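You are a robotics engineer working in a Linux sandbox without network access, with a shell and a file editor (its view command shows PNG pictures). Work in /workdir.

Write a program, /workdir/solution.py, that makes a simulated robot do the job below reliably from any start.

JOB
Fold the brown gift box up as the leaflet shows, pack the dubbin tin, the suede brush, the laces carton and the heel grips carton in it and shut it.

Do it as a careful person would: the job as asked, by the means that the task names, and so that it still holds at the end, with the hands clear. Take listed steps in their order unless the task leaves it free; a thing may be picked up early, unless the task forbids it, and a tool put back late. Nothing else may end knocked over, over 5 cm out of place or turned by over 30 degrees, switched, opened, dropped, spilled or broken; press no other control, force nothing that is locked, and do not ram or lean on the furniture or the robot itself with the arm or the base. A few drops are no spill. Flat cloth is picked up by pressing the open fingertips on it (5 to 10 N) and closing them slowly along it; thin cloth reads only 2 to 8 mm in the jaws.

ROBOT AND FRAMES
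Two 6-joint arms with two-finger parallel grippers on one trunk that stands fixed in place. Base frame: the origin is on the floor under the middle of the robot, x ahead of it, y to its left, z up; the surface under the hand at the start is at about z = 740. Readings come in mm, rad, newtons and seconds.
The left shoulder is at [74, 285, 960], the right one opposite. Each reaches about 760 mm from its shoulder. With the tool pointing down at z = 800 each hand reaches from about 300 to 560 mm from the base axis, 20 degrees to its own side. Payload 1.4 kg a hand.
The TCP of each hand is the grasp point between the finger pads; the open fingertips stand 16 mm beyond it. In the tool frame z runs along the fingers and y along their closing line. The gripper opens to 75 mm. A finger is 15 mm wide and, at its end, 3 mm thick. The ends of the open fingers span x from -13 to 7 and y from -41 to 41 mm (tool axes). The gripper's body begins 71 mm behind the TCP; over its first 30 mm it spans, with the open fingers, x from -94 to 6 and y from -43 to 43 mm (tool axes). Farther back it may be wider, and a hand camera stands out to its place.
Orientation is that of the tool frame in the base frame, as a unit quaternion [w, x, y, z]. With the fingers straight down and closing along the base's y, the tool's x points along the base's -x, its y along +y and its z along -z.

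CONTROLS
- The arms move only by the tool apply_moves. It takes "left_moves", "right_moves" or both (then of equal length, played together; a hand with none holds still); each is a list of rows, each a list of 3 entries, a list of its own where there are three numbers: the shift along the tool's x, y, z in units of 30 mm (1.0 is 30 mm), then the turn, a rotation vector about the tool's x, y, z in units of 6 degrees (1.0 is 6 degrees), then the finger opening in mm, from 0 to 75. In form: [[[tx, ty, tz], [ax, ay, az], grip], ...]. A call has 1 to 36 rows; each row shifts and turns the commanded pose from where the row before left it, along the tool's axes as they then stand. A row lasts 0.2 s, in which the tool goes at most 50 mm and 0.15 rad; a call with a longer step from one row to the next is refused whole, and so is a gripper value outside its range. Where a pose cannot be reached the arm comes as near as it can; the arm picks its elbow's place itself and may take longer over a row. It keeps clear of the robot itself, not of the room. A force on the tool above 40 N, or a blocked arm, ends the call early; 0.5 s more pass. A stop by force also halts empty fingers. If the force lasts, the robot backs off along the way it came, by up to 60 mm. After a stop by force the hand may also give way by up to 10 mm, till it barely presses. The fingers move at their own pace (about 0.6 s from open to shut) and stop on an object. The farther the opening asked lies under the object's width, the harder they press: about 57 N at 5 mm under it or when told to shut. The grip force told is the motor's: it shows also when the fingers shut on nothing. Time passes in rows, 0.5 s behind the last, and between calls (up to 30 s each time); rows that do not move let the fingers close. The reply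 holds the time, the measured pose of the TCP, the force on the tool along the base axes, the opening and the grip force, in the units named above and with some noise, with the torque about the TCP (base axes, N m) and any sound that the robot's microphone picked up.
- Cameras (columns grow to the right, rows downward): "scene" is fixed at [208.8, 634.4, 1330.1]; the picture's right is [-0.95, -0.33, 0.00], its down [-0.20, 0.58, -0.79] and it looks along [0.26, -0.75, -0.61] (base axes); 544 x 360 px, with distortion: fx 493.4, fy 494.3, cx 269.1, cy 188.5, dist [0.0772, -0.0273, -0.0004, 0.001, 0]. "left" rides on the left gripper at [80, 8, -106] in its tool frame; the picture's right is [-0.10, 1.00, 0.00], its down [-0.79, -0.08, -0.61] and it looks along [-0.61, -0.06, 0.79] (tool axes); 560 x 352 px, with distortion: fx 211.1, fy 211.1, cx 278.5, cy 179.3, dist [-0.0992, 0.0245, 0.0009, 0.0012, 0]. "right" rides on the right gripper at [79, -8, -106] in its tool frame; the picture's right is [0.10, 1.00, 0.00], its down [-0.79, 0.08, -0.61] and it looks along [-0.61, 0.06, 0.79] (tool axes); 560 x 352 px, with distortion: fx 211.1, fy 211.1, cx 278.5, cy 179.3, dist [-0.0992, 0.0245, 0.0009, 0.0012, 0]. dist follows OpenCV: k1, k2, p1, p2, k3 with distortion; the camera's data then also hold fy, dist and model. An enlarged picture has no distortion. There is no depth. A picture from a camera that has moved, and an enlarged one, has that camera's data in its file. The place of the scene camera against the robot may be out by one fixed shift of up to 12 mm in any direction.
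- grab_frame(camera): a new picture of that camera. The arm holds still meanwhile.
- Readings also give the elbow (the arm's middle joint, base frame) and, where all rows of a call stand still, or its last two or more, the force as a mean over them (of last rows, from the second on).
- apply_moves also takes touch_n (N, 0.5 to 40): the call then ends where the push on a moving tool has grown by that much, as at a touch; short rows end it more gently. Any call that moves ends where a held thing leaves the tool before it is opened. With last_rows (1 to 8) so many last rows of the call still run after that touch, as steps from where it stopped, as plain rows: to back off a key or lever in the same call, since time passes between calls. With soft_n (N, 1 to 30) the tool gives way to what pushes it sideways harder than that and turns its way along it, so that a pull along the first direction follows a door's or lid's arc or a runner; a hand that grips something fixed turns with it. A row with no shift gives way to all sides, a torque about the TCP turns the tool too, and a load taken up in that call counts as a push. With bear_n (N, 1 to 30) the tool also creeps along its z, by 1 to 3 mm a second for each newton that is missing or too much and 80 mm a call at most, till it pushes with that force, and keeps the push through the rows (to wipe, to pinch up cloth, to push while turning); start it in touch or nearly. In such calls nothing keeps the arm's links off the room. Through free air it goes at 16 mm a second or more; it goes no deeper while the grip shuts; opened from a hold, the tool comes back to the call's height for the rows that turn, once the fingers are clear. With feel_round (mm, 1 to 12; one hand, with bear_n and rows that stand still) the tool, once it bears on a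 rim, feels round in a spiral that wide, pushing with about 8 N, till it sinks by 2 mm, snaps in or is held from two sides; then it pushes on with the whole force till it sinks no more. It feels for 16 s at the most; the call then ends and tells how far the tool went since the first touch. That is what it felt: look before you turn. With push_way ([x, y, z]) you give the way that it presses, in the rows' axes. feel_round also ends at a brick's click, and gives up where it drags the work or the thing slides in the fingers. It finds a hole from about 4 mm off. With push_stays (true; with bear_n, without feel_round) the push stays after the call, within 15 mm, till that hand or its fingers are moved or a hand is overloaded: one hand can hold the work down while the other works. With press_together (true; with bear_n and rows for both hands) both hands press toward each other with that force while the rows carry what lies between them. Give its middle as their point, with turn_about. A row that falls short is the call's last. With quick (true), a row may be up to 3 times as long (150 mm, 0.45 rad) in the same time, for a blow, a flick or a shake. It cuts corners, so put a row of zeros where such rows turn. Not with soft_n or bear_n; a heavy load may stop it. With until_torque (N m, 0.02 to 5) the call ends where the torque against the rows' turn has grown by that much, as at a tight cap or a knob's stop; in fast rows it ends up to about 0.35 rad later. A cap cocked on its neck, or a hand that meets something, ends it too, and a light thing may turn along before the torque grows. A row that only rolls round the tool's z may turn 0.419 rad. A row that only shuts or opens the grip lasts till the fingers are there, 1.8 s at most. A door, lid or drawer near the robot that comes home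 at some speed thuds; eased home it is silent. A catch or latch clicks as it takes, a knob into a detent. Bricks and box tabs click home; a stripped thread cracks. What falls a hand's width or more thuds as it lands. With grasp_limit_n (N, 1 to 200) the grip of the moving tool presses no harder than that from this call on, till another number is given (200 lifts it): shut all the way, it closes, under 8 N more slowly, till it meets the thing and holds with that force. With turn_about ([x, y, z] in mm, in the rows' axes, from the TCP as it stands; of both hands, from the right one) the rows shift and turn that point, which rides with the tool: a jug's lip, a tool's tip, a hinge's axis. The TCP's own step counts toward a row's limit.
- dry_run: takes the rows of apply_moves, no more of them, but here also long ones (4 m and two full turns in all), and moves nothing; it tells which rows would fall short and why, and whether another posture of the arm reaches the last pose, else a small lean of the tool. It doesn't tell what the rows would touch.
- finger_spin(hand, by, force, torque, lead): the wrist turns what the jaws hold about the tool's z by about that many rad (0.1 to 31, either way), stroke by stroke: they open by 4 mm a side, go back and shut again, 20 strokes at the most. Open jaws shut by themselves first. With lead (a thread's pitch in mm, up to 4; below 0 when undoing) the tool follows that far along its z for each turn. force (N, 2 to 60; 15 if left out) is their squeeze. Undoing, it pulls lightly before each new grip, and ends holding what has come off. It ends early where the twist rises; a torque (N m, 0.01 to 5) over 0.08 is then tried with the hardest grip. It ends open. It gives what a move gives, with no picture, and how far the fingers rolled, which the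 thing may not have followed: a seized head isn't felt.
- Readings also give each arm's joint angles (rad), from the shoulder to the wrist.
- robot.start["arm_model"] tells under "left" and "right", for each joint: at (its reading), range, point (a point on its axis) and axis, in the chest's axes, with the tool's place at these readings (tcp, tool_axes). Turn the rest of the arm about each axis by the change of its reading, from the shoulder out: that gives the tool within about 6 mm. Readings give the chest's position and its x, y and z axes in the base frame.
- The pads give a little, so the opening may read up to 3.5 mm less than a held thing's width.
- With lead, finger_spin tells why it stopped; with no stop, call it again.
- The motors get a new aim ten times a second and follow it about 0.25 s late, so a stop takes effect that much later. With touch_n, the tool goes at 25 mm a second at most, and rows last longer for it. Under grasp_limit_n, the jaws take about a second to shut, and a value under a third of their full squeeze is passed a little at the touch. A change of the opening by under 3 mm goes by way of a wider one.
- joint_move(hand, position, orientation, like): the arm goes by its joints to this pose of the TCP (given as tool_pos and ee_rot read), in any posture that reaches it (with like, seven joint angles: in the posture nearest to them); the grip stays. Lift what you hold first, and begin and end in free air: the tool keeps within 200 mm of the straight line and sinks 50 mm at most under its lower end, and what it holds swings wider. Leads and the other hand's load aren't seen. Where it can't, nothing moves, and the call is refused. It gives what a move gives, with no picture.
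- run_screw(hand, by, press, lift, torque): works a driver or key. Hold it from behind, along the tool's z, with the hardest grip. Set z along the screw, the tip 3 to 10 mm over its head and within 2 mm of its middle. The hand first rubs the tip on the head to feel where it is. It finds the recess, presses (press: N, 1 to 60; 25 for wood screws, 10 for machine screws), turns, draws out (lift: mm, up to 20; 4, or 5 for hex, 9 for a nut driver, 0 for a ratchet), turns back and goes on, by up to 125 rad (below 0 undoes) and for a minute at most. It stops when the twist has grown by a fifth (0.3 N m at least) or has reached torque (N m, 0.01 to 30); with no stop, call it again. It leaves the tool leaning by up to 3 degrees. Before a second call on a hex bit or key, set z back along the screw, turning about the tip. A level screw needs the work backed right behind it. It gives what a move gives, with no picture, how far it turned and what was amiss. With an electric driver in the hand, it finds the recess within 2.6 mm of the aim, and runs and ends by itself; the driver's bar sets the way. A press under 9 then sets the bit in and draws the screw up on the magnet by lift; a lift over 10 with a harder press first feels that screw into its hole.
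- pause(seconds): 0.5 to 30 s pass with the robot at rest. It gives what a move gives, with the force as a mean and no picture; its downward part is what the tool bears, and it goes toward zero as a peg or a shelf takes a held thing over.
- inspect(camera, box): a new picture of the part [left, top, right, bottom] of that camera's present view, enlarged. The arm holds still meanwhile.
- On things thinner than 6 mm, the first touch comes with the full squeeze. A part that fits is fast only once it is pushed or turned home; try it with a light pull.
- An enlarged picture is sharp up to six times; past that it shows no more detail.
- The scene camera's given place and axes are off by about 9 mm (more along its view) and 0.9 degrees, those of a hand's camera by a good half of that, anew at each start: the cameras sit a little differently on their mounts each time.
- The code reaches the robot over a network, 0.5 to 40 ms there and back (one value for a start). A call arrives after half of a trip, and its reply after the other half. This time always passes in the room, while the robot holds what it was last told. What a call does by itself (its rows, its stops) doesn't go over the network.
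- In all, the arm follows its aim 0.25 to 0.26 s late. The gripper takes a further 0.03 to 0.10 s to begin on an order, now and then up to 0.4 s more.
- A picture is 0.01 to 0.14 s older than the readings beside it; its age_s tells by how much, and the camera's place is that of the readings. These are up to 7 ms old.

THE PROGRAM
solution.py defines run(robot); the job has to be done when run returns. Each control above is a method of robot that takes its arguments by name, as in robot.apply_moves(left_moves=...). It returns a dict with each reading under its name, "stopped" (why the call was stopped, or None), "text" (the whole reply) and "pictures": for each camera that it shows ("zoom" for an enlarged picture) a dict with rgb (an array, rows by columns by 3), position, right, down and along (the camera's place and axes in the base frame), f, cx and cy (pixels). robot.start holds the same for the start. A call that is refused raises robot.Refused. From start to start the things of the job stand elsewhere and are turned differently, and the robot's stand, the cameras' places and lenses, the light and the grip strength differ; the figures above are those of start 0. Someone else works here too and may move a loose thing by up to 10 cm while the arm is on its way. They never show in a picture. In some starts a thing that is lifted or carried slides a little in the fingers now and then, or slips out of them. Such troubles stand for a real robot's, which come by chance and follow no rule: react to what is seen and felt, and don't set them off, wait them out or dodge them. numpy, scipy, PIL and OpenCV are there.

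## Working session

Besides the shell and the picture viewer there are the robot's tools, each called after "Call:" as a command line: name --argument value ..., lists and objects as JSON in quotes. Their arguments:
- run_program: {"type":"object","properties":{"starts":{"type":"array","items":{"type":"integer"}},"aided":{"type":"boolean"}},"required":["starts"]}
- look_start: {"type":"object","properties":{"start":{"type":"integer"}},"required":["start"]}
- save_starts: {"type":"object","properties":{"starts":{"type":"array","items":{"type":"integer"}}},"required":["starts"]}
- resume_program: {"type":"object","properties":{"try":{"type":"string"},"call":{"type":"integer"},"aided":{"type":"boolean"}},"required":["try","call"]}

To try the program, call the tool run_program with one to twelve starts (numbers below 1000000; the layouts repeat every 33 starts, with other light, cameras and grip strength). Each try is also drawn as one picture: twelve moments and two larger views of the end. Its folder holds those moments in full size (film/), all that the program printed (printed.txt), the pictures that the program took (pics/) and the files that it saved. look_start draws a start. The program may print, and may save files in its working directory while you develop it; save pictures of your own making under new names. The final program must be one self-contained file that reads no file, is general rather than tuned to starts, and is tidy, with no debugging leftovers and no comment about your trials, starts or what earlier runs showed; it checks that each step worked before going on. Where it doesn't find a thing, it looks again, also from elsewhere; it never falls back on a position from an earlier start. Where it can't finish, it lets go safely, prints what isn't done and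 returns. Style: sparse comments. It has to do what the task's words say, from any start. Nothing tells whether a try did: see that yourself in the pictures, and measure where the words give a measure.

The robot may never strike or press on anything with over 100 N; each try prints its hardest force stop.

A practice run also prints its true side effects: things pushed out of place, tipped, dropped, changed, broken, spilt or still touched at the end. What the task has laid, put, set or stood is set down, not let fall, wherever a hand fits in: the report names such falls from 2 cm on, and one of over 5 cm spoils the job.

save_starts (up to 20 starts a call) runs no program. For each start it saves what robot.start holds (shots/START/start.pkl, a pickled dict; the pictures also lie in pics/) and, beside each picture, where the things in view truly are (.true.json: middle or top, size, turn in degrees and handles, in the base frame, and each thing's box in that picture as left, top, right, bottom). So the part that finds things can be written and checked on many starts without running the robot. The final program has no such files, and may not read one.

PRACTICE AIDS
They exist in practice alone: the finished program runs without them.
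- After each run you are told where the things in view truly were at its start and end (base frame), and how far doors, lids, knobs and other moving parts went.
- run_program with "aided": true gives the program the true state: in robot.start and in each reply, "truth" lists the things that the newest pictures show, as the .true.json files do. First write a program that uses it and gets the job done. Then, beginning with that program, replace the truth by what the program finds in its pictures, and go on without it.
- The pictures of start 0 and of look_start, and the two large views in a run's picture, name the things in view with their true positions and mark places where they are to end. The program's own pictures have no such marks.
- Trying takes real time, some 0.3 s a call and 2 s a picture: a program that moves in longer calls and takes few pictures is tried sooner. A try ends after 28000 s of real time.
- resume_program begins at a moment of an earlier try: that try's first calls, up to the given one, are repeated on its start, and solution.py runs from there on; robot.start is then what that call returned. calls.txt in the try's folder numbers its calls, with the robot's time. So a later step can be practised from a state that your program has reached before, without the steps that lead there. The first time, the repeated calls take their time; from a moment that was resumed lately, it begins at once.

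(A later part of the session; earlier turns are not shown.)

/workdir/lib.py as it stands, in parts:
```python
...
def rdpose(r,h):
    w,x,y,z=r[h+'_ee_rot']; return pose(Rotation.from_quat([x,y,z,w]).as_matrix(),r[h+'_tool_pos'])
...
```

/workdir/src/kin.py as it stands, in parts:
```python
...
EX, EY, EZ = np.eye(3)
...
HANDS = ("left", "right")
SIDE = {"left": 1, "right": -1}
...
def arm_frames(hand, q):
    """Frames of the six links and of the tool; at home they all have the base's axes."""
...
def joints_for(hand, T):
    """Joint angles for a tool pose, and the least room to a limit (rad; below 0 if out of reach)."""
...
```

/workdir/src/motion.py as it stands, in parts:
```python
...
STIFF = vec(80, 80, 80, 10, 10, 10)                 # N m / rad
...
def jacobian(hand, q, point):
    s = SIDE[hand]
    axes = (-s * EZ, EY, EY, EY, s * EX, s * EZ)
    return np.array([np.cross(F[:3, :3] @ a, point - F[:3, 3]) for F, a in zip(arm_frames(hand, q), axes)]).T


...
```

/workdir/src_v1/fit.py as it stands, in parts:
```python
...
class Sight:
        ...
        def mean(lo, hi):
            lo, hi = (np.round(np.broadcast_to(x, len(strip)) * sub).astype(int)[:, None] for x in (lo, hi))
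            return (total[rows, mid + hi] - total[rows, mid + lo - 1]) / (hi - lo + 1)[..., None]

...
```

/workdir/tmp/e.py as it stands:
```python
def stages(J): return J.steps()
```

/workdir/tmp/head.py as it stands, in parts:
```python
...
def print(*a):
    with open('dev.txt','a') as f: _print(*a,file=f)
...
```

```bash
cd /workdir && cat > tmp/c4.py <<'E'
from lib import *
def est(h,r):
    T=rdpose(r,h); q=joints_for(h,T)[0]; s=SIDE[h]
    ax=np.array([F[:3,:3]@a for F,a in zip(arm_frames(h,q),(-s*EZ,EY,EY,EY,s*EX,s*EZ))])
    tau=jacobian(h,q,T[:3,3]).T@np.array(r[h+'_ft_force'])/1000+ax@r[h+'_ft_torque']
    return q,-tau/STIFF
for run in sys.argv[1:]:
  L=pickle.load(open(glob.glob(f'runs/{run}*')[0]+'/log.pkl','rb'))
  for h in HANDS:
    E=[];bad=False
    for i,(n,kw,r,C) in enumerate(L):
        if h+'_tool_pos' not in r or not C: continue
        q,d=est(h,r); e=np.degrees(q+d-joints_for(h,C[h][0])[0])
        b=abs(e).max()>2.0
        if b and not bad: print(run,h,'from',i,n,list(kw)[:2],e,'F',r[h+'_ft_force'],r['stopped'] and r['stopped'][:80], 'last ok',L[i-1][0])
        if bad and not b: print('   ok again',i)
        bad=b
        if not b: E.append(e)
    E=np.array(E); print(run,h,len(E),'mean',E.mean(0).round(2).tolist(),'sd',E.std(0).round(2).tolist())
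E
./py tmp/c4.py 074_start0 074_start19 074_start8 | cut -c1-220
```

```text
074_start0 left from 4 apply_moves ['left_moves'] [  0.4  -1.6  -1.2 -13.    1.7   0.3] F [-9.2, 2.6, -2.2] None last ok inspect
   ok again 89
074_start0 left from 90 apply_moves ['right_moves', 'grasp_limit_n'] [ 0.2 -0.  -0.1  2.5 -0.3  0.1] F [1.5, 0.2, -0.9] None last ok pause
   ok again 91
074_start0 left from 95 apply_moves ['right_moves'] [0.1 0.1 0.1 3.1 0.2 0.1] F [1.8, -0.3, -0.2] None last ok grab_frame
   ok again 100
074_start0 left from 101 apply_moves ['right_moves'] [0.1 0.1 0.1 2.9 0.5 0. ] F [1.7, -0.6, -0.1] None last ok apply_moves
   ok again 103
074_start0 left from 106 pause ['seconds'] [ 0.1  0.2  0.1  2.7 -0.   0.2] F [1.6, 0.0, 0.4] None last ok grab_frame
   ok again 107
074_start0 left from 108 apply_moves ['right_moves'] [-0.  -0.  -0.1  2.2  1.1 -0. ] F [0.9, -1.1, -0.5] None last ok apply_moves
   ok again 110
074_start0 left from 111 apply_moves ['right_moves'] [ 0.1 -0.1 -0.   3.3  0.1  0.1] F [1.9, -0.3, -1.3] None last ok apply_moves
   ok again 114
074_start0 left from 116 apply_moves ['right_moves', 'grasp_limit_n'] [ 0.1 -0.  -0.   2.4  0.   0.2] F [1.3, 0.0, -0.4] None last ok apply_moves
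   ok again 123
074_start0 left from 126 apply_moves ['right_moves'] [ 0.1 -0.1 -0.1  2.6 -0.4  0.2] F [1.3, 0.2, -0.9] None last ok apply_moves
   ok again 128
074_start0 left from 136 apply_moves ['right_moves'] [ 0.1  0.   0.2  2.3  0.3 -0.1] F [1.6, -0.3, 0.7] None last ok grab_frame
   ok again 137
074_start0 left from 140 apply_moves ['right_moves'] [-0.  -0.   0.1  3.   0.5 -0.3] F [1.6, -0.8, -0.3] None last ok apply_moves
   ok again 141
074_start0 left from 142 apply_moves ['right_moves', 'grasp_limit_n'] [ 0.2  0.   0.1  2.1 -0.4  0.2] F [1.1, 0.5, 0.4] None last ok apply_moves
   ok again 143
074_start0 left from 153 apply_moves ['left_moves'] [-0.2 -2.3 -0.7 -8.  -0.8 -0.6] F [-5.9, 2.9, -0.9] None last ok apply_moves
   ok again 155
074_start0 left from 156 apply_moves ['left_moves'] [ 0.  -0.1 -0.3 -3.9 -2.6  1.3] F [-2.1, 2.3, -3.5] None last ok apply_moves
   ok again 158
074_start0 left from 159 apply_moves ['left_moves'] [ 0.3  0.9 -0.1  6.1 -0.6 -1.2] F [3.6, -1.1, -2.4] None last ok apply_moves
   ok again 162
074_start0 left from 163 apply_moves ['left_moves'] [ -0.   -1.6  -0.9 -12.    1.5   1.5] F [-8.3, 0.5, 0.6] None last ok apply_moves
   ok again 164
074_start0 left from 165 apply_moves ['left_moves'] [ 0.2  0.1 -0.1 -2.6 -0.3 -0.4] F [-1.8, 0.4, -3.3] None last ok apply_moves
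   ok again 166
074_start0 left from 167 apply_moves ['left_moves'] [  0.1  -1.7  -0.5 -11.2   0.4  -0. ] F [-7.2, 1.1, 2.0] None last ok apply_moves
   ok again 172
074_start0 left from 174 apply_moves ['left_moves'] [-0.5  1.9  0.8 12.2 -0.6 -3.8] F [4.3, -7.4, -1.3] None last ok grab_frame
074_start0 left 36 mean [0.07, -0.07, -0.15, 1.01, 0.08, 0.06] sd [0.09, 0.23, 0.22, 0.79, 0.51, 0.18]
074_start0 right from 9 apply_moves ['right_moves'] [-0.2  1.3  0.9  9.   1.8  1.9] F [6.7, 2.4, 2.1] None last ok apply_moves
   ok again 24
074_start0 right from 27 apply_moves ['right_moves'] [ -0.1  -2.2  -1.5 -13.4  -1.1   1.6] F [-6.5, -7.2, 0.3] None last ok apply_moves
   ok again 28
074_start0 right from 29 apply_moves ['right_moves'] [-0.1  1.4  0.5  9.4  0.3 -0.4] F [4.4, 4.2, -1.9] None last ok apply_moves
   ok again 33
074_start0 right from 36 apply_moves ['right_moves', 'grasp_limit_n'] [-0.5 -1.2  0.  -5.7 -2.1 -0.1] F [-2.2, -2.2, 22.9] None last ok pause
   ok again 39
074_start0 right from 41 apply_moves ['right_moves'] [-0.2 -1.9 -0.3 -9.5 -0.4  1.2] F [-3.7, -4.9, 0.6] None last ok apply_moves
   ok again 48
074_start0 right from 49 apply_moves ['right_moves', 'grasp_limit_n'] [-0.5 -1.3 -0.2 -7.3 -1.9  0.1] F [-3.0, -3.4, 21.4] None last ok pause
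   ok again 53
074_start0 right from 54 apply_moves ['right_moves'] [-0.2 -1.4 -0.1 -8.1 -0.7  1.6] F [-2.8, -4.5, 1.6] None last ok apply_moves
   ok again 56
074_start0 right from 58 apply_moves ['right_moves', 'grasp_limit_n'] [ 0.1  1.1  1.   7.2  1.4 -0.1] F [2.6, 5.2, 20.3] None last ok apply_moves
   ok again 59
074_start0 right from 62 apply_moves ['right_moves', 'grasp_limit_n'] [-0.3 -1.2 -0.3 -8.3 -1.9  0.1] F [-3.3, -3.5, 21.9] None last ok pause
   ok again 66
074_start0 right from 67 apply_moves ['right_moves'] [ 0.2  1.8  1.5 10.8 -1.5  0.3] F [7.3, 4.3, -1.0] None last ok apply_moves
   ok again 70
074_start0 right from 71 apply_moves ['right_moves', 'grasp_limit_n'] [0.1 0.5 0.4 4.9 0.8 0.1] F [1.7, 1.9, 20.0] None last ok apply_moves
   ok again 72
074_start0 right from 75 apply_moves ['right_moves', 'grasp_limit_n'] [-0.4 -1.2  0.  -5.2 -2.4  0.1] F [-1.7, -2.5, 20.8] None last ok pause
   ok again 76
074_start0 right from 80 apply_moves ['right_moves'] [ 0.  -1.6 -0.  -7.7 -0.5  1.4] F [-2.8, -4.0, 1.6] None last ok apply_moves
   ok again 81
074_start0 right from 83 apply_moves ['right_moves'] [ 0.1 -1.1 -0.6 -4.3 -0.9  0.4] F [-1.5, -2.3, 24.1] None last ok apply_moves
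   ok again 85
074_start0 right from 90 apply_moves ['right_moves', 'grasp_limit_n'] [-0.6 -1.6  0.2 -7.4 -1.9 -0.1] F [-2.9, -2.7, 20.7] None last ok pause
   ok again 95
074_start0 right from 98 apply_moves ['right_moves'] [ 0.2 -1.8 -0.1 -8.1  2.   0.1] F [-5.2, 0.3, 1.5] None last ok apply_moves
   ok again 99
074_start0 right from 102 apply_moves ['right_moves', 'grasp_limit_n'] [ 0.2 -0.5  0.3 -2.  -0.8  0.1] F [-0.7, -0.8, 13.8] None last ok apply_moves
   ok again 108
074_start0 right from 110 apply_moves ['right_moves'] [-0.1 -0.5 -0.4  0.4  2.3 -0. ] F [-0.2, 1.8, 2.7] None last ok grab_frame
   ok again 111
074_start0 right from 112 apply_moves ['right_moves'] [ 0.1 -1.8 -0.4 -9.2  0.6 -1.1] F [-6.0, -0.4, 1.8] None last ok apply_moves
   ok again 116
074_start0 right from 117 apply_moves ['right_moves', 'grasp_limit_n'] [ 0.1 -0.7 -0.3 -4.  -2.1 -0.2] F [-1.3, -2.3, 25.5] None last ok apply_moves
   ok again 123
074_start0 right from 125 apply_moves ['right_moves'] [ 0.4 -1.3  0.1 -6.   0.1 -0.8] F [-3.5, -0.5, 0.8] None last ok apply_moves
   ok again 126
074_start0 right from 128 apply_moves ['right_moves'] [ 0.3 -0.8 -0.2 -2.4  0.3 -0.1] F [-0.8, -1.7, 26.5] None last ok apply_moves
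   ok again 129
074_start0 right from 130 apply_moves ['right_moves', 'grasp_limit_n'] [ 0.2 -0.8 -0.5 -5.6 -0.9 -0.4] F [-3.3, -1.8, 25.5] None last ok apply_moves
   ok again 134
074_start0 right from 138 apply_moves ['right_moves'] [ -0.2  -1.7  -1.1 -13.1  -1.2   0.4] F [-8.4, -2.7, 2.0] None last ok apply_moves
   ok again 143
074_start0 right from 148 apply_moves ['right_moves', 'grasp_limit_n'] [ 0.6 -1.2 -0.2 -7.   1.6  0.1] F [-4.5, -1.5, 22.5] None last ok pause
   ok again 149
074_start0 right from 152 apply_moves ['right_moves'] [ 0.2  1.6  0.3  5.4  1.  -0.6] F [4.6, 0.4, 1.5] None last ok pause
   ok again 197
074_start0 right from 198 apply_moves ['left_moves'] [-0.1  0.8  0.4  2.9  1.1 -0.5] F [2.2, 1.0, -0.4] None last ok apply_moves
   ok again 203
074_start0 right from 205 apply_moves ['left_moves'] [ 0.1  0.6  0.1  2.2  0.3 -0.6] F [1.6, 0.2, -1.2] None last ok grab_frame
   ok again 210
074_start0 right from 211 apply_moves ['left_moves'] [ 0.1  0.8  0.3  2.7 -0.3 -0.2] F [2.1, -0.6, -0.2] None last ok apply_moves
   ok again 213
074_start0 right from 214 apply_moves ['left_moves', 'grasp_limit_n'] [-0.   0.7  0.3  2.6  0.1 -0.2] F [2.1, -0.1, -0.5] None last ok apply_moves
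   ok again 219
074_start0 right from 220 apply_moves ['left_moves'] [-0.2  0.7  0.4  2.   0.9 -0.5] F [1.7, 0.9, 0.0] None last ok apply_moves
   ok again 222
074_start0 right from 223 apply_moves ['left_moves', 'grasp_limit_n'] [-0.1  0.7  0.4  2.7  0.1 -0.6] F [2.1, 0.2, -0.5] None last ok apply_moves
   ok again 225
074_start0 right from 236 apply_moves ['left_moves'] [-0.1  0.6  0.5  2.6  0.3 -0.4] F [2.1, 0.3, -0.4] None last ok apply_moves
   ok again 237
074_start0 right from 238 apply_moves ['left_moves'] [ 0.   0.7  0.4  2.2 -0.4 -0.2] F [1.8, -0.6, -0.2] None last ok apply_moves
   ok again 240
074_start0 right from 243 apply_moves ['left_moves'] [-0.   0.6  0.4  2.7  0.3 -0.6] F [2.0, 0.1, -0.7] None last ok apply_moves
   ok again 247
074_start0 right from 251 apply_moves ['left_moves', 'grasp_limit_n'] [-0.1  0.5  0.3  2.6  0.4 -0.7] F [1.9, 0.3, -1.4] None last ok apply_moves
   ok again 253
074_start0 right from 255 apply_moves ['left_moves'] [-0.1  0.5  0.3  2.3  0.  -0.2] F [1.7, -0.1, -0.8] None last ok apply_moves
   ok again 256
074_start0 right from 259 apply_moves ['left_moves'] [ 0.   0.5  0.4  2.6 -0.3 -0.3] F [2.0, -0.5, -1.0] None last ok grab_frame
   ok again 261
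074_start0 right from 281 apply_moves ['left_moves', 'grasp_limit_n'] [-0.1  0.6  0.3  2.1 -0.2 -0.4] F [1.5, -0.2, -0.6] None last ok apply_moves
   ok again 282
074_start0 right 95 mean [-0.03, 0.2, 0.17, 0.56, 0.12, -0.19] sd [0.18, 0.49, 0.34, 1.03, 0.84, 0.35]
074_start19 left from 4 apply_moves ['left_moves'] [ -0.   -1.8  -1.  -12.6  -0.4  -1.3] F [-8.7, 3.8, -2.8] None last ok inspect
   ok again 34
074_start19 left from 35 apply_moves ['right_moves', 'grasp_limit_n'] [ 0.1  0.5 -0.2  3.   1.  -0.1] F [1.9, -1.1, -0.5] None last ok pause
   ok again 41
074_start19 left from 43 apply_moves ['right_moves'] [-0.   0.6 -0.1  2.3  1.4 -0.2] F [1.6, -1.4, 0.4] None last ok apply_moves
   ok again 45
074_start19 left from 47 pause ['seconds'] [-0.   0.5 -0.2  2.2  1.4 -0.3] F [1.1, -1.5, -0.1] None last ok grab_frame
   ok again 48
074_start19 left from 49 apply_moves ['right_moves'] [ 0.1  0.4 -0.3  2.1  0.6  0. ] F [1.1, -0.5, -0.9] None last ok apply_moves
   ok again 51
074_start19 left from 52 apply_moves ['right_moves'] [ 0.   0.5 -0.   2.9  0.5  0.2] F [1.9, -0.6, -0.1] None last ok apply_moves
   ok again 53
074_start19 left from 54 apply_moves ['right_moves'] [-0.   0.5 -0.   2.6  1.3 -0.3] F [1.8, -1.3, 0.1] None last ok apply_moves
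   ok again 56
074_start19 left from 57 apply_moves ['right_moves', 'grasp_limit_n'] [-0.   0.4 -0.1  2.7  1.4 -0.2] F [1.5, -1.3, -0.7] None last ok apply_moves
   ok again 58
074_start19 left from 64 apply_moves ['right_moves'] [-0.1  0.4 -0.2  2.1  1.6 -0.5] F [1.2, -1.6, -0.4] None last ok grab_frame
   ok again 65
074_start19 left from 70 apply_moves ['right_moves', 'grasp_limit_n'] [-0.1  0.4 -0.1  2.3  1.6 -0.2] F [1.5, -1.5, -0.4] None last ok apply_moves
   ok again 72
074_start19 left from 82 apply_moves ['right_moves', 'grasp_limit_n'] [-0.1  0.5  0.1  2.1  0.7 -0.1] F [1.6, -0.7, 0.8] None last ok apply_moves
   ok again 83
074_start19 left from 85 apply_moves ['right_moves', 'grasp_limit_n'] [-0.   0.4 -0.1  2.8  0.4  0.1] F [1.7, -0.4, -0.6] None last ok grab_frame
   ok again 87
074_start19 left from 99 apply_moves ['right_moves', 'grasp_limit_n'] [-0.2  0.4  0.1  2.1  1.4 -0.3] F [1.4, -1.4, 0.7] None last ok grab_frame
   ok again 101
074_start19 left from 105 apply_moves ['right_moves'] [-0.   0.4  0.1  2.3  0.7 -0.1] F [1.5, -0.5, 0.4] None last ok grab_frame
   ok again 119
074_start19 left from 120 apply_moves ['left_moves'] [-0.4 -0.5 -0.4  0.4 -0.2 -2.6] F [0.5, 0.2, 2.6] None last ok apply_moves
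   ok again 122
074_start19 left from 123 apply_moves ['left_moves'] [-0.3  0.2 -0.1 -5.  -1.5  0. ] F [-2.7, 2.6, -2.1] None last ok apply_moves
   ok again 124
074_start19 left from 126 apply_moves ['left_moves'] [ -0.2  -1.5  -1.4 -12.6   1.6   2.3] F [-8.3, 1.7, 3.0] None last ok apply_moves
   ok again 127
074_start19 left from 131 apply_moves ['left_moves'] [ -0.2  -2.   -1.4 -13.2   1.3   1.5] F [-9.9, 1.3, -0.1] None last ok apply_moves
   ok again 132
074_start19 left from 133 apply_moves ['left_moves'] [-0.1 -1.8 -0.6 -9.2  0.2 -0. ] F [-5.8, 1.6, 0.3] None last ok apply_moves
   ok again 135
074_start19 left from 136 apply_moves ['left_moves'] [-0.2  1.5  0.6  7.5  1.1 -0.3] F [5.1, -2.7, -1.7] None last ok apply_moves
   ok again 137
074_start19 left from 140 apply_moves ['left_moves', 'grasp_limit_n'] [ 0.1  0.8  0.2  3.   0.2 -0.2] F [1.2, -1.0, -3.3] None last ok grab_frame
   ok again 141
074_start19 left from 143 apply_moves ['left_moves'] [-0.2  0.6  0.2 -2.9 -0.3  2.2] F [-1.5, 1.6, -2.8] None last ok grab_frame
   ok again 144
074_start19 left from 147 apply_moves ['left_moves'] [-0.3  1.6  0.5  9.5 -1.3 -3.2] F [7.0, -1.8, 1.8] None last ok grab_frame
   ok again 219
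074_start19 left from 220 apply_moves ['right_moves'] [-0.3  0.5  0.2  2.1  0.2  0. ] F [1.5, -0.2, 0.0] None last ok apply_moves
   ok again 221
074_start19 left from 222 apply_moves ['right_moves'] [-0.3  0.3  0.1  2.3  0.4 -0.3] F [1.5, -0.4, -0.9] None last ok apply_moves
   ok again 223
074_start19 left from 224 apply_moves ['right_moves'] [-0.2  0.5  0.3  2.1 -0.2  0. ] F [1.6, 0.4, 0.4] None last ok apply_moves
   ok again 230
074_start19 left from 231 apply_moves ['right_moves', 'grasp_limit_n'] [-0.   0.3  0.1  2.2 -1.2  0.2] F [1.4, 1.3, -0.8] None last ok pause
   ok again 232
074_start19 left from 236 apply_moves ['left_moves'] [ -0.1  -1.3  -1.6 -10.5  -0.2  -0.7] F [-6.7, 4.1, 1.9] None last ok pause
   ok again 238
074_start19 left from 240 apply_moves ['left_moves'] [  0.1  -2.5   0.5 -10.    1.   -1.4] F [-6.6, 2.5, 1.1] None last ok apply_moves
   ok again 249
074_start19 left from 251 pause ['seconds'] [ 0.1 -0.3  1.  -3.8  0.3 -0.1] F [-1.9, 0.7, -3.9] None last ok grab_frame
   ok again 256
074_start19 left from 259 apply_moves ['left_moves'] [-0.1  0.3  0.1 -2.8 -2.5  1. ] F [-0.5, 2.1, -3.0] None last ok apply_moves
   ok again 260
074_start19 left from 262 apply_moves ['left_moves', 'grasp_limit_n'] [ 0.2 -1.5 -0.9 -8.9  0.5  1.7] F [-5.6, 3.1, 0.9] None last ok apply_moves
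   ok again 267
074_start19 left from 272 apply_moves ['left_moves'] [ 0.5  1.7  0.9 10.6  1.3  0.5] F [5.8, -3.3, -2.0] None last ok grab_frame
   ok again 274
074_start19 left from 279 apply_moves ['right_moves'] [ 0.1 -0.3  0.2 -0.2  2.4 -0.4] F [-0.4, -0.7, 15.3] None last ok apply_moves
   ok again 280
074_start19 left from 306 apply_moves ['right_moves'] [ 0.   0.  -0.1 -2.1 -2.2  0.8] F [-1.3, 1.5, -4.3] None last ok pause
   ok again 309
074_start19 left from 312 apply_moves ['left_moves'] [ -0.2  -1.7  -0.8 -10.8  -0.1   0.2] F [-6.1, 4.2, 1.9] None last ok apply_moves
   ok again 324
074_start19 left from 328 apply_moves ['left_moves'] [ -0.3  -1.7  -0.7 -10.8   1.2   0.9] F [-7.0, 1.8, 2.3] None last ok apply_moves
   ok again 338
074_start19 left from 340 apply_moves ['left_moves', 'grasp_limit_n'] [ 1.   4.  -4.3  6.8 -1.   3.6] F [1.7, -2.6, -0.4] stopped in row 2 (left hand): the held thing left the tool; the commanded pose i last ok grab_fram
   ok again 344
074_start19 left from 348 apply_moves ['left_moves'] [ -0.1  -1.6  -0.8 -10.8   0.6   0.6] F [-6.0, 4.3, 0.9] None last ok apply_moves
   ok again 349
074_start19 left from 350 apply_moves ['left_moves'] [-0.   0.7 -0.3 -3.1 -0.1  0.5] F [-2.3, 1.9, -2.7] None last ok apply_moves
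   ok again 353
074_start19 left from 358 apply_moves ['left_moves'] [0.3 0.5 0.4 4.2 2.1 0.6] F [2.9, -1.4, 1.8] None last ok pause
   ok again 400
074_start19 left from 402 apply_moves ['right_moves', 'grasp_limit_n'] [0.2 0.1 0.7 2.6 1.1 0.3] F [1.9, -0.5, 0.9] None last ok apply_moves
   ok again 405
074_start19 left from 407 apply_moves ['right_moves'] [0.1 0.  0.5 2.4 0.9 0.3] F [1.5, -0.4, 0.1] None last ok grab_frame
   ok again 416
074_start19 left from 419 apply_moves ['right_moves'] [0.1 0.  0.6 2.7 0.8 0.2] F [1.8, -0.3, 0.2] None last ok apply_moves
   ok again 420
074_start19 left from 421 apply_moves ['right_moves'] [ 0.3 -0.   0.6  2.5 -0.   0.7] F [1.9, 0.8, 0.2] None last ok apply_moves
   ok again 422
074_start19 left from 423 apply_moves ['right_moves', 'grasp_limit_n'] [0.  0.1 0.6 2.2 1.  0.5] F [1.4, -0.6, 0.7] None last ok apply_moves
   ok again 424
074_start19 left from 425 apply_moves ['right_moves'] [0.1 0.1 0.8 3.5 1.  0.6] F [2.5, -0.3, 0.5] None last ok apply_moves
   ok again 429
074_start19 left from 430 apply_moves ['right_moves'] [ 0.1 -0.1  0.4  2.4  0.8  0.5] F [1.3, 0.0, -0.8] None last ok apply_moves
   ok again 431
074_start19 left from 432 apply_moves ['right_moves'] [0.1 0.  0.6 2.2 1.2 0.2] F [1.6, -0.6, 0.6] None last ok apply_moves
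   ok again 433
074_start19 left from 434 apply_moves ['right_moves', 'grasp_limit_n'] [ 0.2 -0.1  0.7  2.5  0.6  0.3] F [1.8, 0.1, 0.1] None last ok apply_moves
   ok again 435
074_start19 left from 445 apply_moves ['right_moves'] [ 0.2 -0.2  0.6  2.   0.5  0.5] F [1.2, 0.1, -0.2] None last ok apply_moves
   ok again 446
074_start19 left from 449 apply_moves ['right_moves', 'grasp_limit_n'] [ 0.1 -0.1  0.8  2.8  1.   0.3] F [1.9, -0.4, 0.3] None last ok apply_moves
   ok again 450
074_start19 left from 471 apply_moves ['right_moves', 'grasp_limit_n'] [-0.1 -0.1  0.4  0.4  2.1  0. ] F [0.1, -1.4, 0.7] None last ok apply_moves
   ok again 472
074_start19 left 149 mean [0.05, 0.07, 0.15, 0.65, 0.44, 0.12] sd [0.17, 0.37, 0.39, 1.0, 0.81, 0.32]
074_start19 right from 5 apply_moves ['right_moves'] [ 0.1 -1.9 -0.1 -8.4 -0.5 -1.1] F [-5.8, -0.1, -3.0] None last ok apply_moves
   ok again 22
074_start19 right from 24 apply_moves ['right_moves'] [ 0.3 -0.3  0.2  2.5  0.9 -0.7] F [1.1, 0.2, 3.3] None last ok grab_frame
   ok again 30
074_start19 right from 31 apply_moves ['right_moves', 'grasp_limit_n'] [ 0.1 -0.5  0.  -3.7  1.5  0.9] F [-2.7, 1.0, 27.1] None last ok apply_moves
   ok again 34
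074_start19 right from 35 apply_moves ['right_moves', 'grasp_limit_n'] [-0.   0.8 -0.2  3.3 -2.3 -0.8] F [1.1, -1.1, 20.6] None last ok pause
   ok again 38
074_start19 right from 41 apply_moves ['right_moves'] [-0.1  0.1  0.3 -2.1  0.4  0.7] F [-1.4, 0.5, -3.3] None last ok apply_moves
   ok again 43
074_start19 right from 44 apply_moves ['right_moves', 'grasp_limit_n'] [-0.3 -0.4 -0.6 -2.4  1.5  0.3] F [-1.2, 2.0, 23.2] None last ok apply_moves
   ok again 51
074_start19 right from 53 apply_moves ['right_moves'] [-0.3  0.3 -0.2 -3.1 -1.7 -0.4] F [-1.9, -1.5, -3.1] None last ok apply_moves
   ok again 54
074_start19 right from 55 apply_moves ['right_moves'] [ 0.2 -1.3 -0.  -4.9  0.4  1.4] F [-3.7, -0.6, 2.1] None last ok apply_moves
   ok again 56
074_start19 right from 57 apply_moves ['right_moves', 'grasp_limit_n'] [ 0.2 -0.7 -0.7 -4.5  0.4  1.4] F [-2.3, -0.8, 22.8] None last ok apply_moves
   ok again 62
074_start19 right from 64 apply_moves ['right_moves'] [-0.2 -0.   0.3  2.6 -0.9 -1. ] F [1.8, -1.2, 3.0] None last ok grab_frame
   ok again 65
074_start19 right from 66 apply_moves ['right_moves'] [ 0.   0.2 -0.1 -2.9 -1.8  0.9] F [-1.7, -1.6, -3.4] None last ok apply_moves
   ok again 67
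074_start19 right from 68 apply_moves ['right_moves'] [ 0.1 -0.   0.1  2.8  0.8 -0.7] F [1.5, 0.2, 25.1] None last ok apply_moves
   ok again 72
074_start19 right from 73 apply_moves ['right_moves', 'grasp_limit_n'] [-0.   0.5 -0.4  2.9 -1.9 -0.6] F [1.1, -0.4, 18.6] None last ok pause
   ok again 74
074_start19 right from 76 apply_moves ['right_moves'] [ 0.2 -0.2 -0.   2.2  0.3 -0.4] F [0.8, -0.1, 3.8] None last ok grab_frame
   ok again 77
074_start19 right from 78 apply_moves ['right_moves'] [ 0.1  0.1  0.1 -2.8 -0.1  0.8] F [-1.6, 0.1, -3.8] None last ok apply_moves
   ok again 79
074_start19 right from 80 apply_moves ['right_moves'] [-0.1  1.3  0.9  8.1 -0.  -2. ] F [6.0, 1.8, -2.1] None last ok apply_moves
   ok again 81
074_start19 right from 82 apply_moves ['right_moves', 'grasp_limit_n'] [ 0.2 -1.  -0.4 -3.7 -0.1  0.2] F [-1.9, 0.1, 22.1] None last ok apply_moves
   ok again 89
074_start19 right from 91 apply_moves ['right_moves'] [-0.2 -0.5 -0.5  2.8 -0.1 -0.5] F [0.6, -0.4, 2.2] None last ok grab_frame
   ok again 92
074_start19 right from 93 apply_moves ['right_moves'] [-0.2 -0.2 -0.1 -3.4 -0.9  0.4] F [-2.1, -0.7, -4.4] None last ok apply_moves
   ok again 96
074_start19 right from 97 apply_moves ['right_moves', 'grasp_limit_n'] [ 0.  -1.2 -0.8 -5.5 -0.5  1.7] F [-4.5, -0.4, 24.6] None last ok apply_moves
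   ok again 154
074_start19 right from 155 apply_moves ['right_moves'] [ 0.3 -1.9 -0.2 -5.8 -3.3 -1.7] F [-2.8, -4.0, 1.5] None last ok apply_moves
   ok again 159
074_start19 right from 160 apply_moves ['right_moves'] [-0.1 -0.3  1.1 -3.1 -1.  -0.2] F [-0.9, -0.3, -4.3] None last ok apply_moves
   ok again 172
074_start19 right from 173 apply_moves ['right_moves', 'grasp_limit_n'] [-0.2  0.1  0.8  4.2  1.2  0.3] F [2.7, 2.4, 2.7] None last ok apply_moves
   ok again 180
074_start19 right from 181 apply_moves ['right_moves'] [-0.2 -1.6  0.4 -5.7 -0.9 -0.6] F [-1.4, -3.1, 1.9] None last ok apply_moves
   ok again 182
074_start19 right from 183 apply_moves ['right_moves'] [ 0.1 -2.4 -0.3 -9.6  0.4 -1.3] F [-5.1, -4.9, 2.0] None last ok apply_moves
   ok again 185
074_start19 right from 186 apply_moves ['right_moves', 'grasp_limit_n'] [ 0.2 -1.1  0.7 -5.4  1.2 -0.7] F [-3.6, -1.0, 27.1] None last ok apply_moves
   ok again 191
074_start19 right from 194 apply_moves ['right_moves'] [-0.1 -0.5 -0.2  0.6 -2.  -0.3] F [1.4, -0.4, 3.0] None last ok apply_moves
   ok again 198
074_start19 right from 199 apply_moves ['right_moves', 'grasp_limit_n'] [ 0.2 -1.1  0.1 -5.2  1.5 -0.5] F [-3.7, -0.6, 23.3] None last ok apply_moves
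   ok again 204
074_start19 right from 206 apply_moves ['right_moves'] [-0.3 -0.9  0.4  2.2 -1.4 -0.3] F [1.0, 0.5, 2.4] None last ok grab_frame
   ok again 209
074_start19 right from 210 apply_moves ['right_moves'] [ 0.1 -2.1 -0.5 -9.6 -1.  -1.4] F [-4.1, -5.8, 1.8] None last ok apply_moves
   ok again 211
074_start19 right from 212 apply_moves ['right_moves', 'grasp_limit_n'] [ 0.4 -1.3  0.3 -2.8 -0.1 -0.4] F [-0.1, -0.9, 20.6] None last ok apply_moves
   ok again 217
074_start19 right from 221 apply_moves ['right_moves'] [-0.  -1.5  0.  -6.5 -0.4 -0.2] F [-2.2, -3.5, 1.5] None last ok apply_moves
   ok again 223
074_start19 right from 225 apply_moves ['right_moves', 'grasp_limit_n'] [ 0.1 -1.2  0.2 -3.3  1.7 -0.3] F [-1.1, -0.5, 21.1] None last ok apply_moves
   ok again 232
074_start19 right from 238 apply_moves ['right_moves'] [-0.1 -0.1 -0.1  4.   1.3 -1.1] F [0.8, 0.7, 2.4] None last ok grab_frame
   ok again 242
074_start19 right from 243 apply_moves ['left_moves'] [-0.5 -0.6  0.4  2.6  1.8 -1. ] F [0.2, 1.2, 14.5] None last ok apply_moves
   ok again 245
074_start19 right from 249 apply_moves ['right_moves'] [-0.4 -0.7  0.2 -2.5 -1.5  0.1] F [-0.6, 0.1, -4.4] None last ok apply_moves
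   ok again 252
074_start19 right from 254 apply_moves ['right_moves'] [ 0.2  0.3  0.1  7.2 -0.6 -1. ] F [4.4, 2.2, -2.6] None last ok grab_frame
   ok again 255
074_start19 right from 256 apply_moves ['left_moves'] [-0.  -1.1  0.4  2.7  1.3 -1.1] F [-1.1, -0.8, 16.3] None last ok apply_moves
   ok again 258
074_start19 right from 259 apply_moves ['left_moves'] [-0.1 -0.9  0.6  3.7  2.1 -1.1] F [-0.6, -0.7, 16.7] None last ok apply_moves
   ok again 263
074_start19 right from 267 apply_moves ['right_moves'] [-0.1 -0.4  0.3 -4.3 -2.3  0.8] F [-0.6, -1.0, -3.4] None last ok apply_moves
   ok again 276
074_start19 right from 277 apply_moves ['right_moves'] [-0.3 -1.5 -0.4 -7.2 -0.5  0.6] F [-4.5, -3.4, 2.7] None last ok apply_moves
   ok again 278
074_start19 right from 279 apply_moves ['right_moves'] [-0.3 -2.  -0.2 -7.  -0.4  0.4] F [-4.4, -2.7, 0.7] None last ok apply_moves
   ok again 284
074_start19 right from 288 apply_moves ['right_moves'] [  0.5  -3.1  -1.3 -18.3   0.6  -1.7] F [-11.9, -5.2, -0.6] None last ok pause
   ok again 294
074_start19 right from 295 apply_moves ['right_moves'] [  0.6  -2.7  -0.4 -11.   -0.6  -2.4] F [-6.6, -3.7, 1.4] None last ok apply_moves
   ok again 327
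074_start19 right from 328 apply_moves ['left_moves'] [ 0.  -0.5  0.6  2.   1.2 -0.5] F [1.0, -3.7, 25.0] None last ok apply_moves
   ok again 329
074_start19 right from 340 apply_moves ['left_moves', 'grasp_limit_n'] [ -1.4  -6.8  -2.4   1.4 -10.8   1.9] F [-0.3, 0.5, 0.9] stopped in row 2 (left hand): the held thing left the tool; the commanded pose i last ok gra
074_start19 right 69 mean [-0.07, -0.38, 0.31, 0.38, -0.06, -0.29] sd [0.22, 0.5, 0.48, 1.15, 0.9, 0.35]
074_start8 left from 4 apply_moves ['left_moves'] [  0.4  -1.6  -0.5 -10.9   1.3   0.6] F [-7.8, 1.9, -2.0] None last ok inspect
   ok again 57
074_start8 left from 59 apply_moves ['right_moves'] [-0.   0.3  0.1  2.3  1.1 -0.2] F [1.5, -0.9, -0.2] None last ok grab_frame
   ok again 68
074_start8 left from 72 apply_moves ['right_moves'] [0.1 0.2 0.2 2.1 0.6 0.2] F [1.1, -0.4, -0.1] None last ok grab_frame
   ok again 73
074_start8 left from 104 apply_moves ['right_moves', 'grasp_limit_n'] [-0.   0.2  0.3  2.3  0.8  0.3] F [1.4, -0.9, -0.1] None last ok apply_moves
   ok again 105
074_start8 left from 120 pause ['seconds'] [ 0.2  0.3  0.4  2.1 -0.3  0.5] F [1.4, 0.3, 0.7] None last ok grab_frame
   ok again 121
074_start8 left 67 mean [0.1, 0.15, -0.03, 0.44, 0.3, 0.47] sd [0.07, 0.07, 0.12, 0.59, 0.48, 0.19]
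074_start8 right from 5 apply_moves ['right_moves'] [ 0.4  0.9  0.5  8.5  0.7 -2.7] F [6.3, 1.3, -0.7] None last ok apply_moves
   ok again 21
074_start8 right from 24 apply_moves ['right_moves', 'grasp_limit_n'] [-0.3 -0.8  0.8 -3.6 -2.5 -0.3] F [-1.4, -2.8, 27.6] None last ok apply_moves
   ok again 33
074_start8 right from 34 apply_moves ['right_moves'] [ -0.2  -1.8  -1.5 -12.2   1.5   1. ] F [-8.8, -1.1, 1.2] None last ok apply_moves
   ok again 38
074_start8 right from 39 apply_moves ['right_moves', 'grasp_limit_n'] [ 0.2 -0.6 -0.9 -4.7 -1.7  0.3] F [-2.5, -3.2, 26.2] None last ok apply_moves
   ok again 47
074_start8 right from 48 apply_moves ['right_moves'] [-0.3  0.1  0.1 -3.2 -0.1  0.4] F [-1.3, -0.2, -3.2] None last ok apply_moves
   ok again 51
074_start8 right from 53 apply_moves ['right_moves', 'grasp_limit_n'] [ 0.3 -1.5 -0.3 -7.8 -1.3  0.3] F [-3.9, -3.6, 24.7] None last ok apply_moves
   ok again 55
074_start8 right from 56 apply_moves ['right_moves', 'grasp_limit_n'] [-0.1  0.8 -0.   4.9  2.6 -0.5] F [2.0, 1.0, 20.9] None last ok pause
   ok again 63
074_start8 right from 65 apply_moves ['right_moves', 'grasp_limit_n'] [-0.4 -0.7 -1.2 -5.5 -0.6  0.6] F [-3.1, -1.8, 22.9] None last ok apply_moves
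074_start8 right 12 mean [-0.13, -0.21, 0.16, -0.04, 0.38, -0.09] sd [0.19, 0.26, 0.41, 1.13, 0.91, 0.4]
```

```bash
cd /workdir && ls && cat order.txt && wc -l src/*.py && cat b.sh
```

```text
__pycache__
b.sh
ck
dev.py
fake.py
last.sh
lib.py
montage.py
order.txt
pics
pm.py
py
pz.py
rr.sh
runs
shots
solution.py
src
src_v1
start0
tmp
kin model motion fit search world plan moves job
   291 src/fit.py
   616 src/job.py
   116 src/kin.py
   123 src/model.py
   174 src/motion.py
   371 src/moves.py
   125 src/plan.py
   142 src/search.py
   125 src/world.py
  2083 total
cd /workdir; (for f in $(cat order.txt); do cat src/$f.py; done; cat tmp/head.py ${1:-tmp/e.py}) > solution.py; python3 -m py_compile solution.py
```

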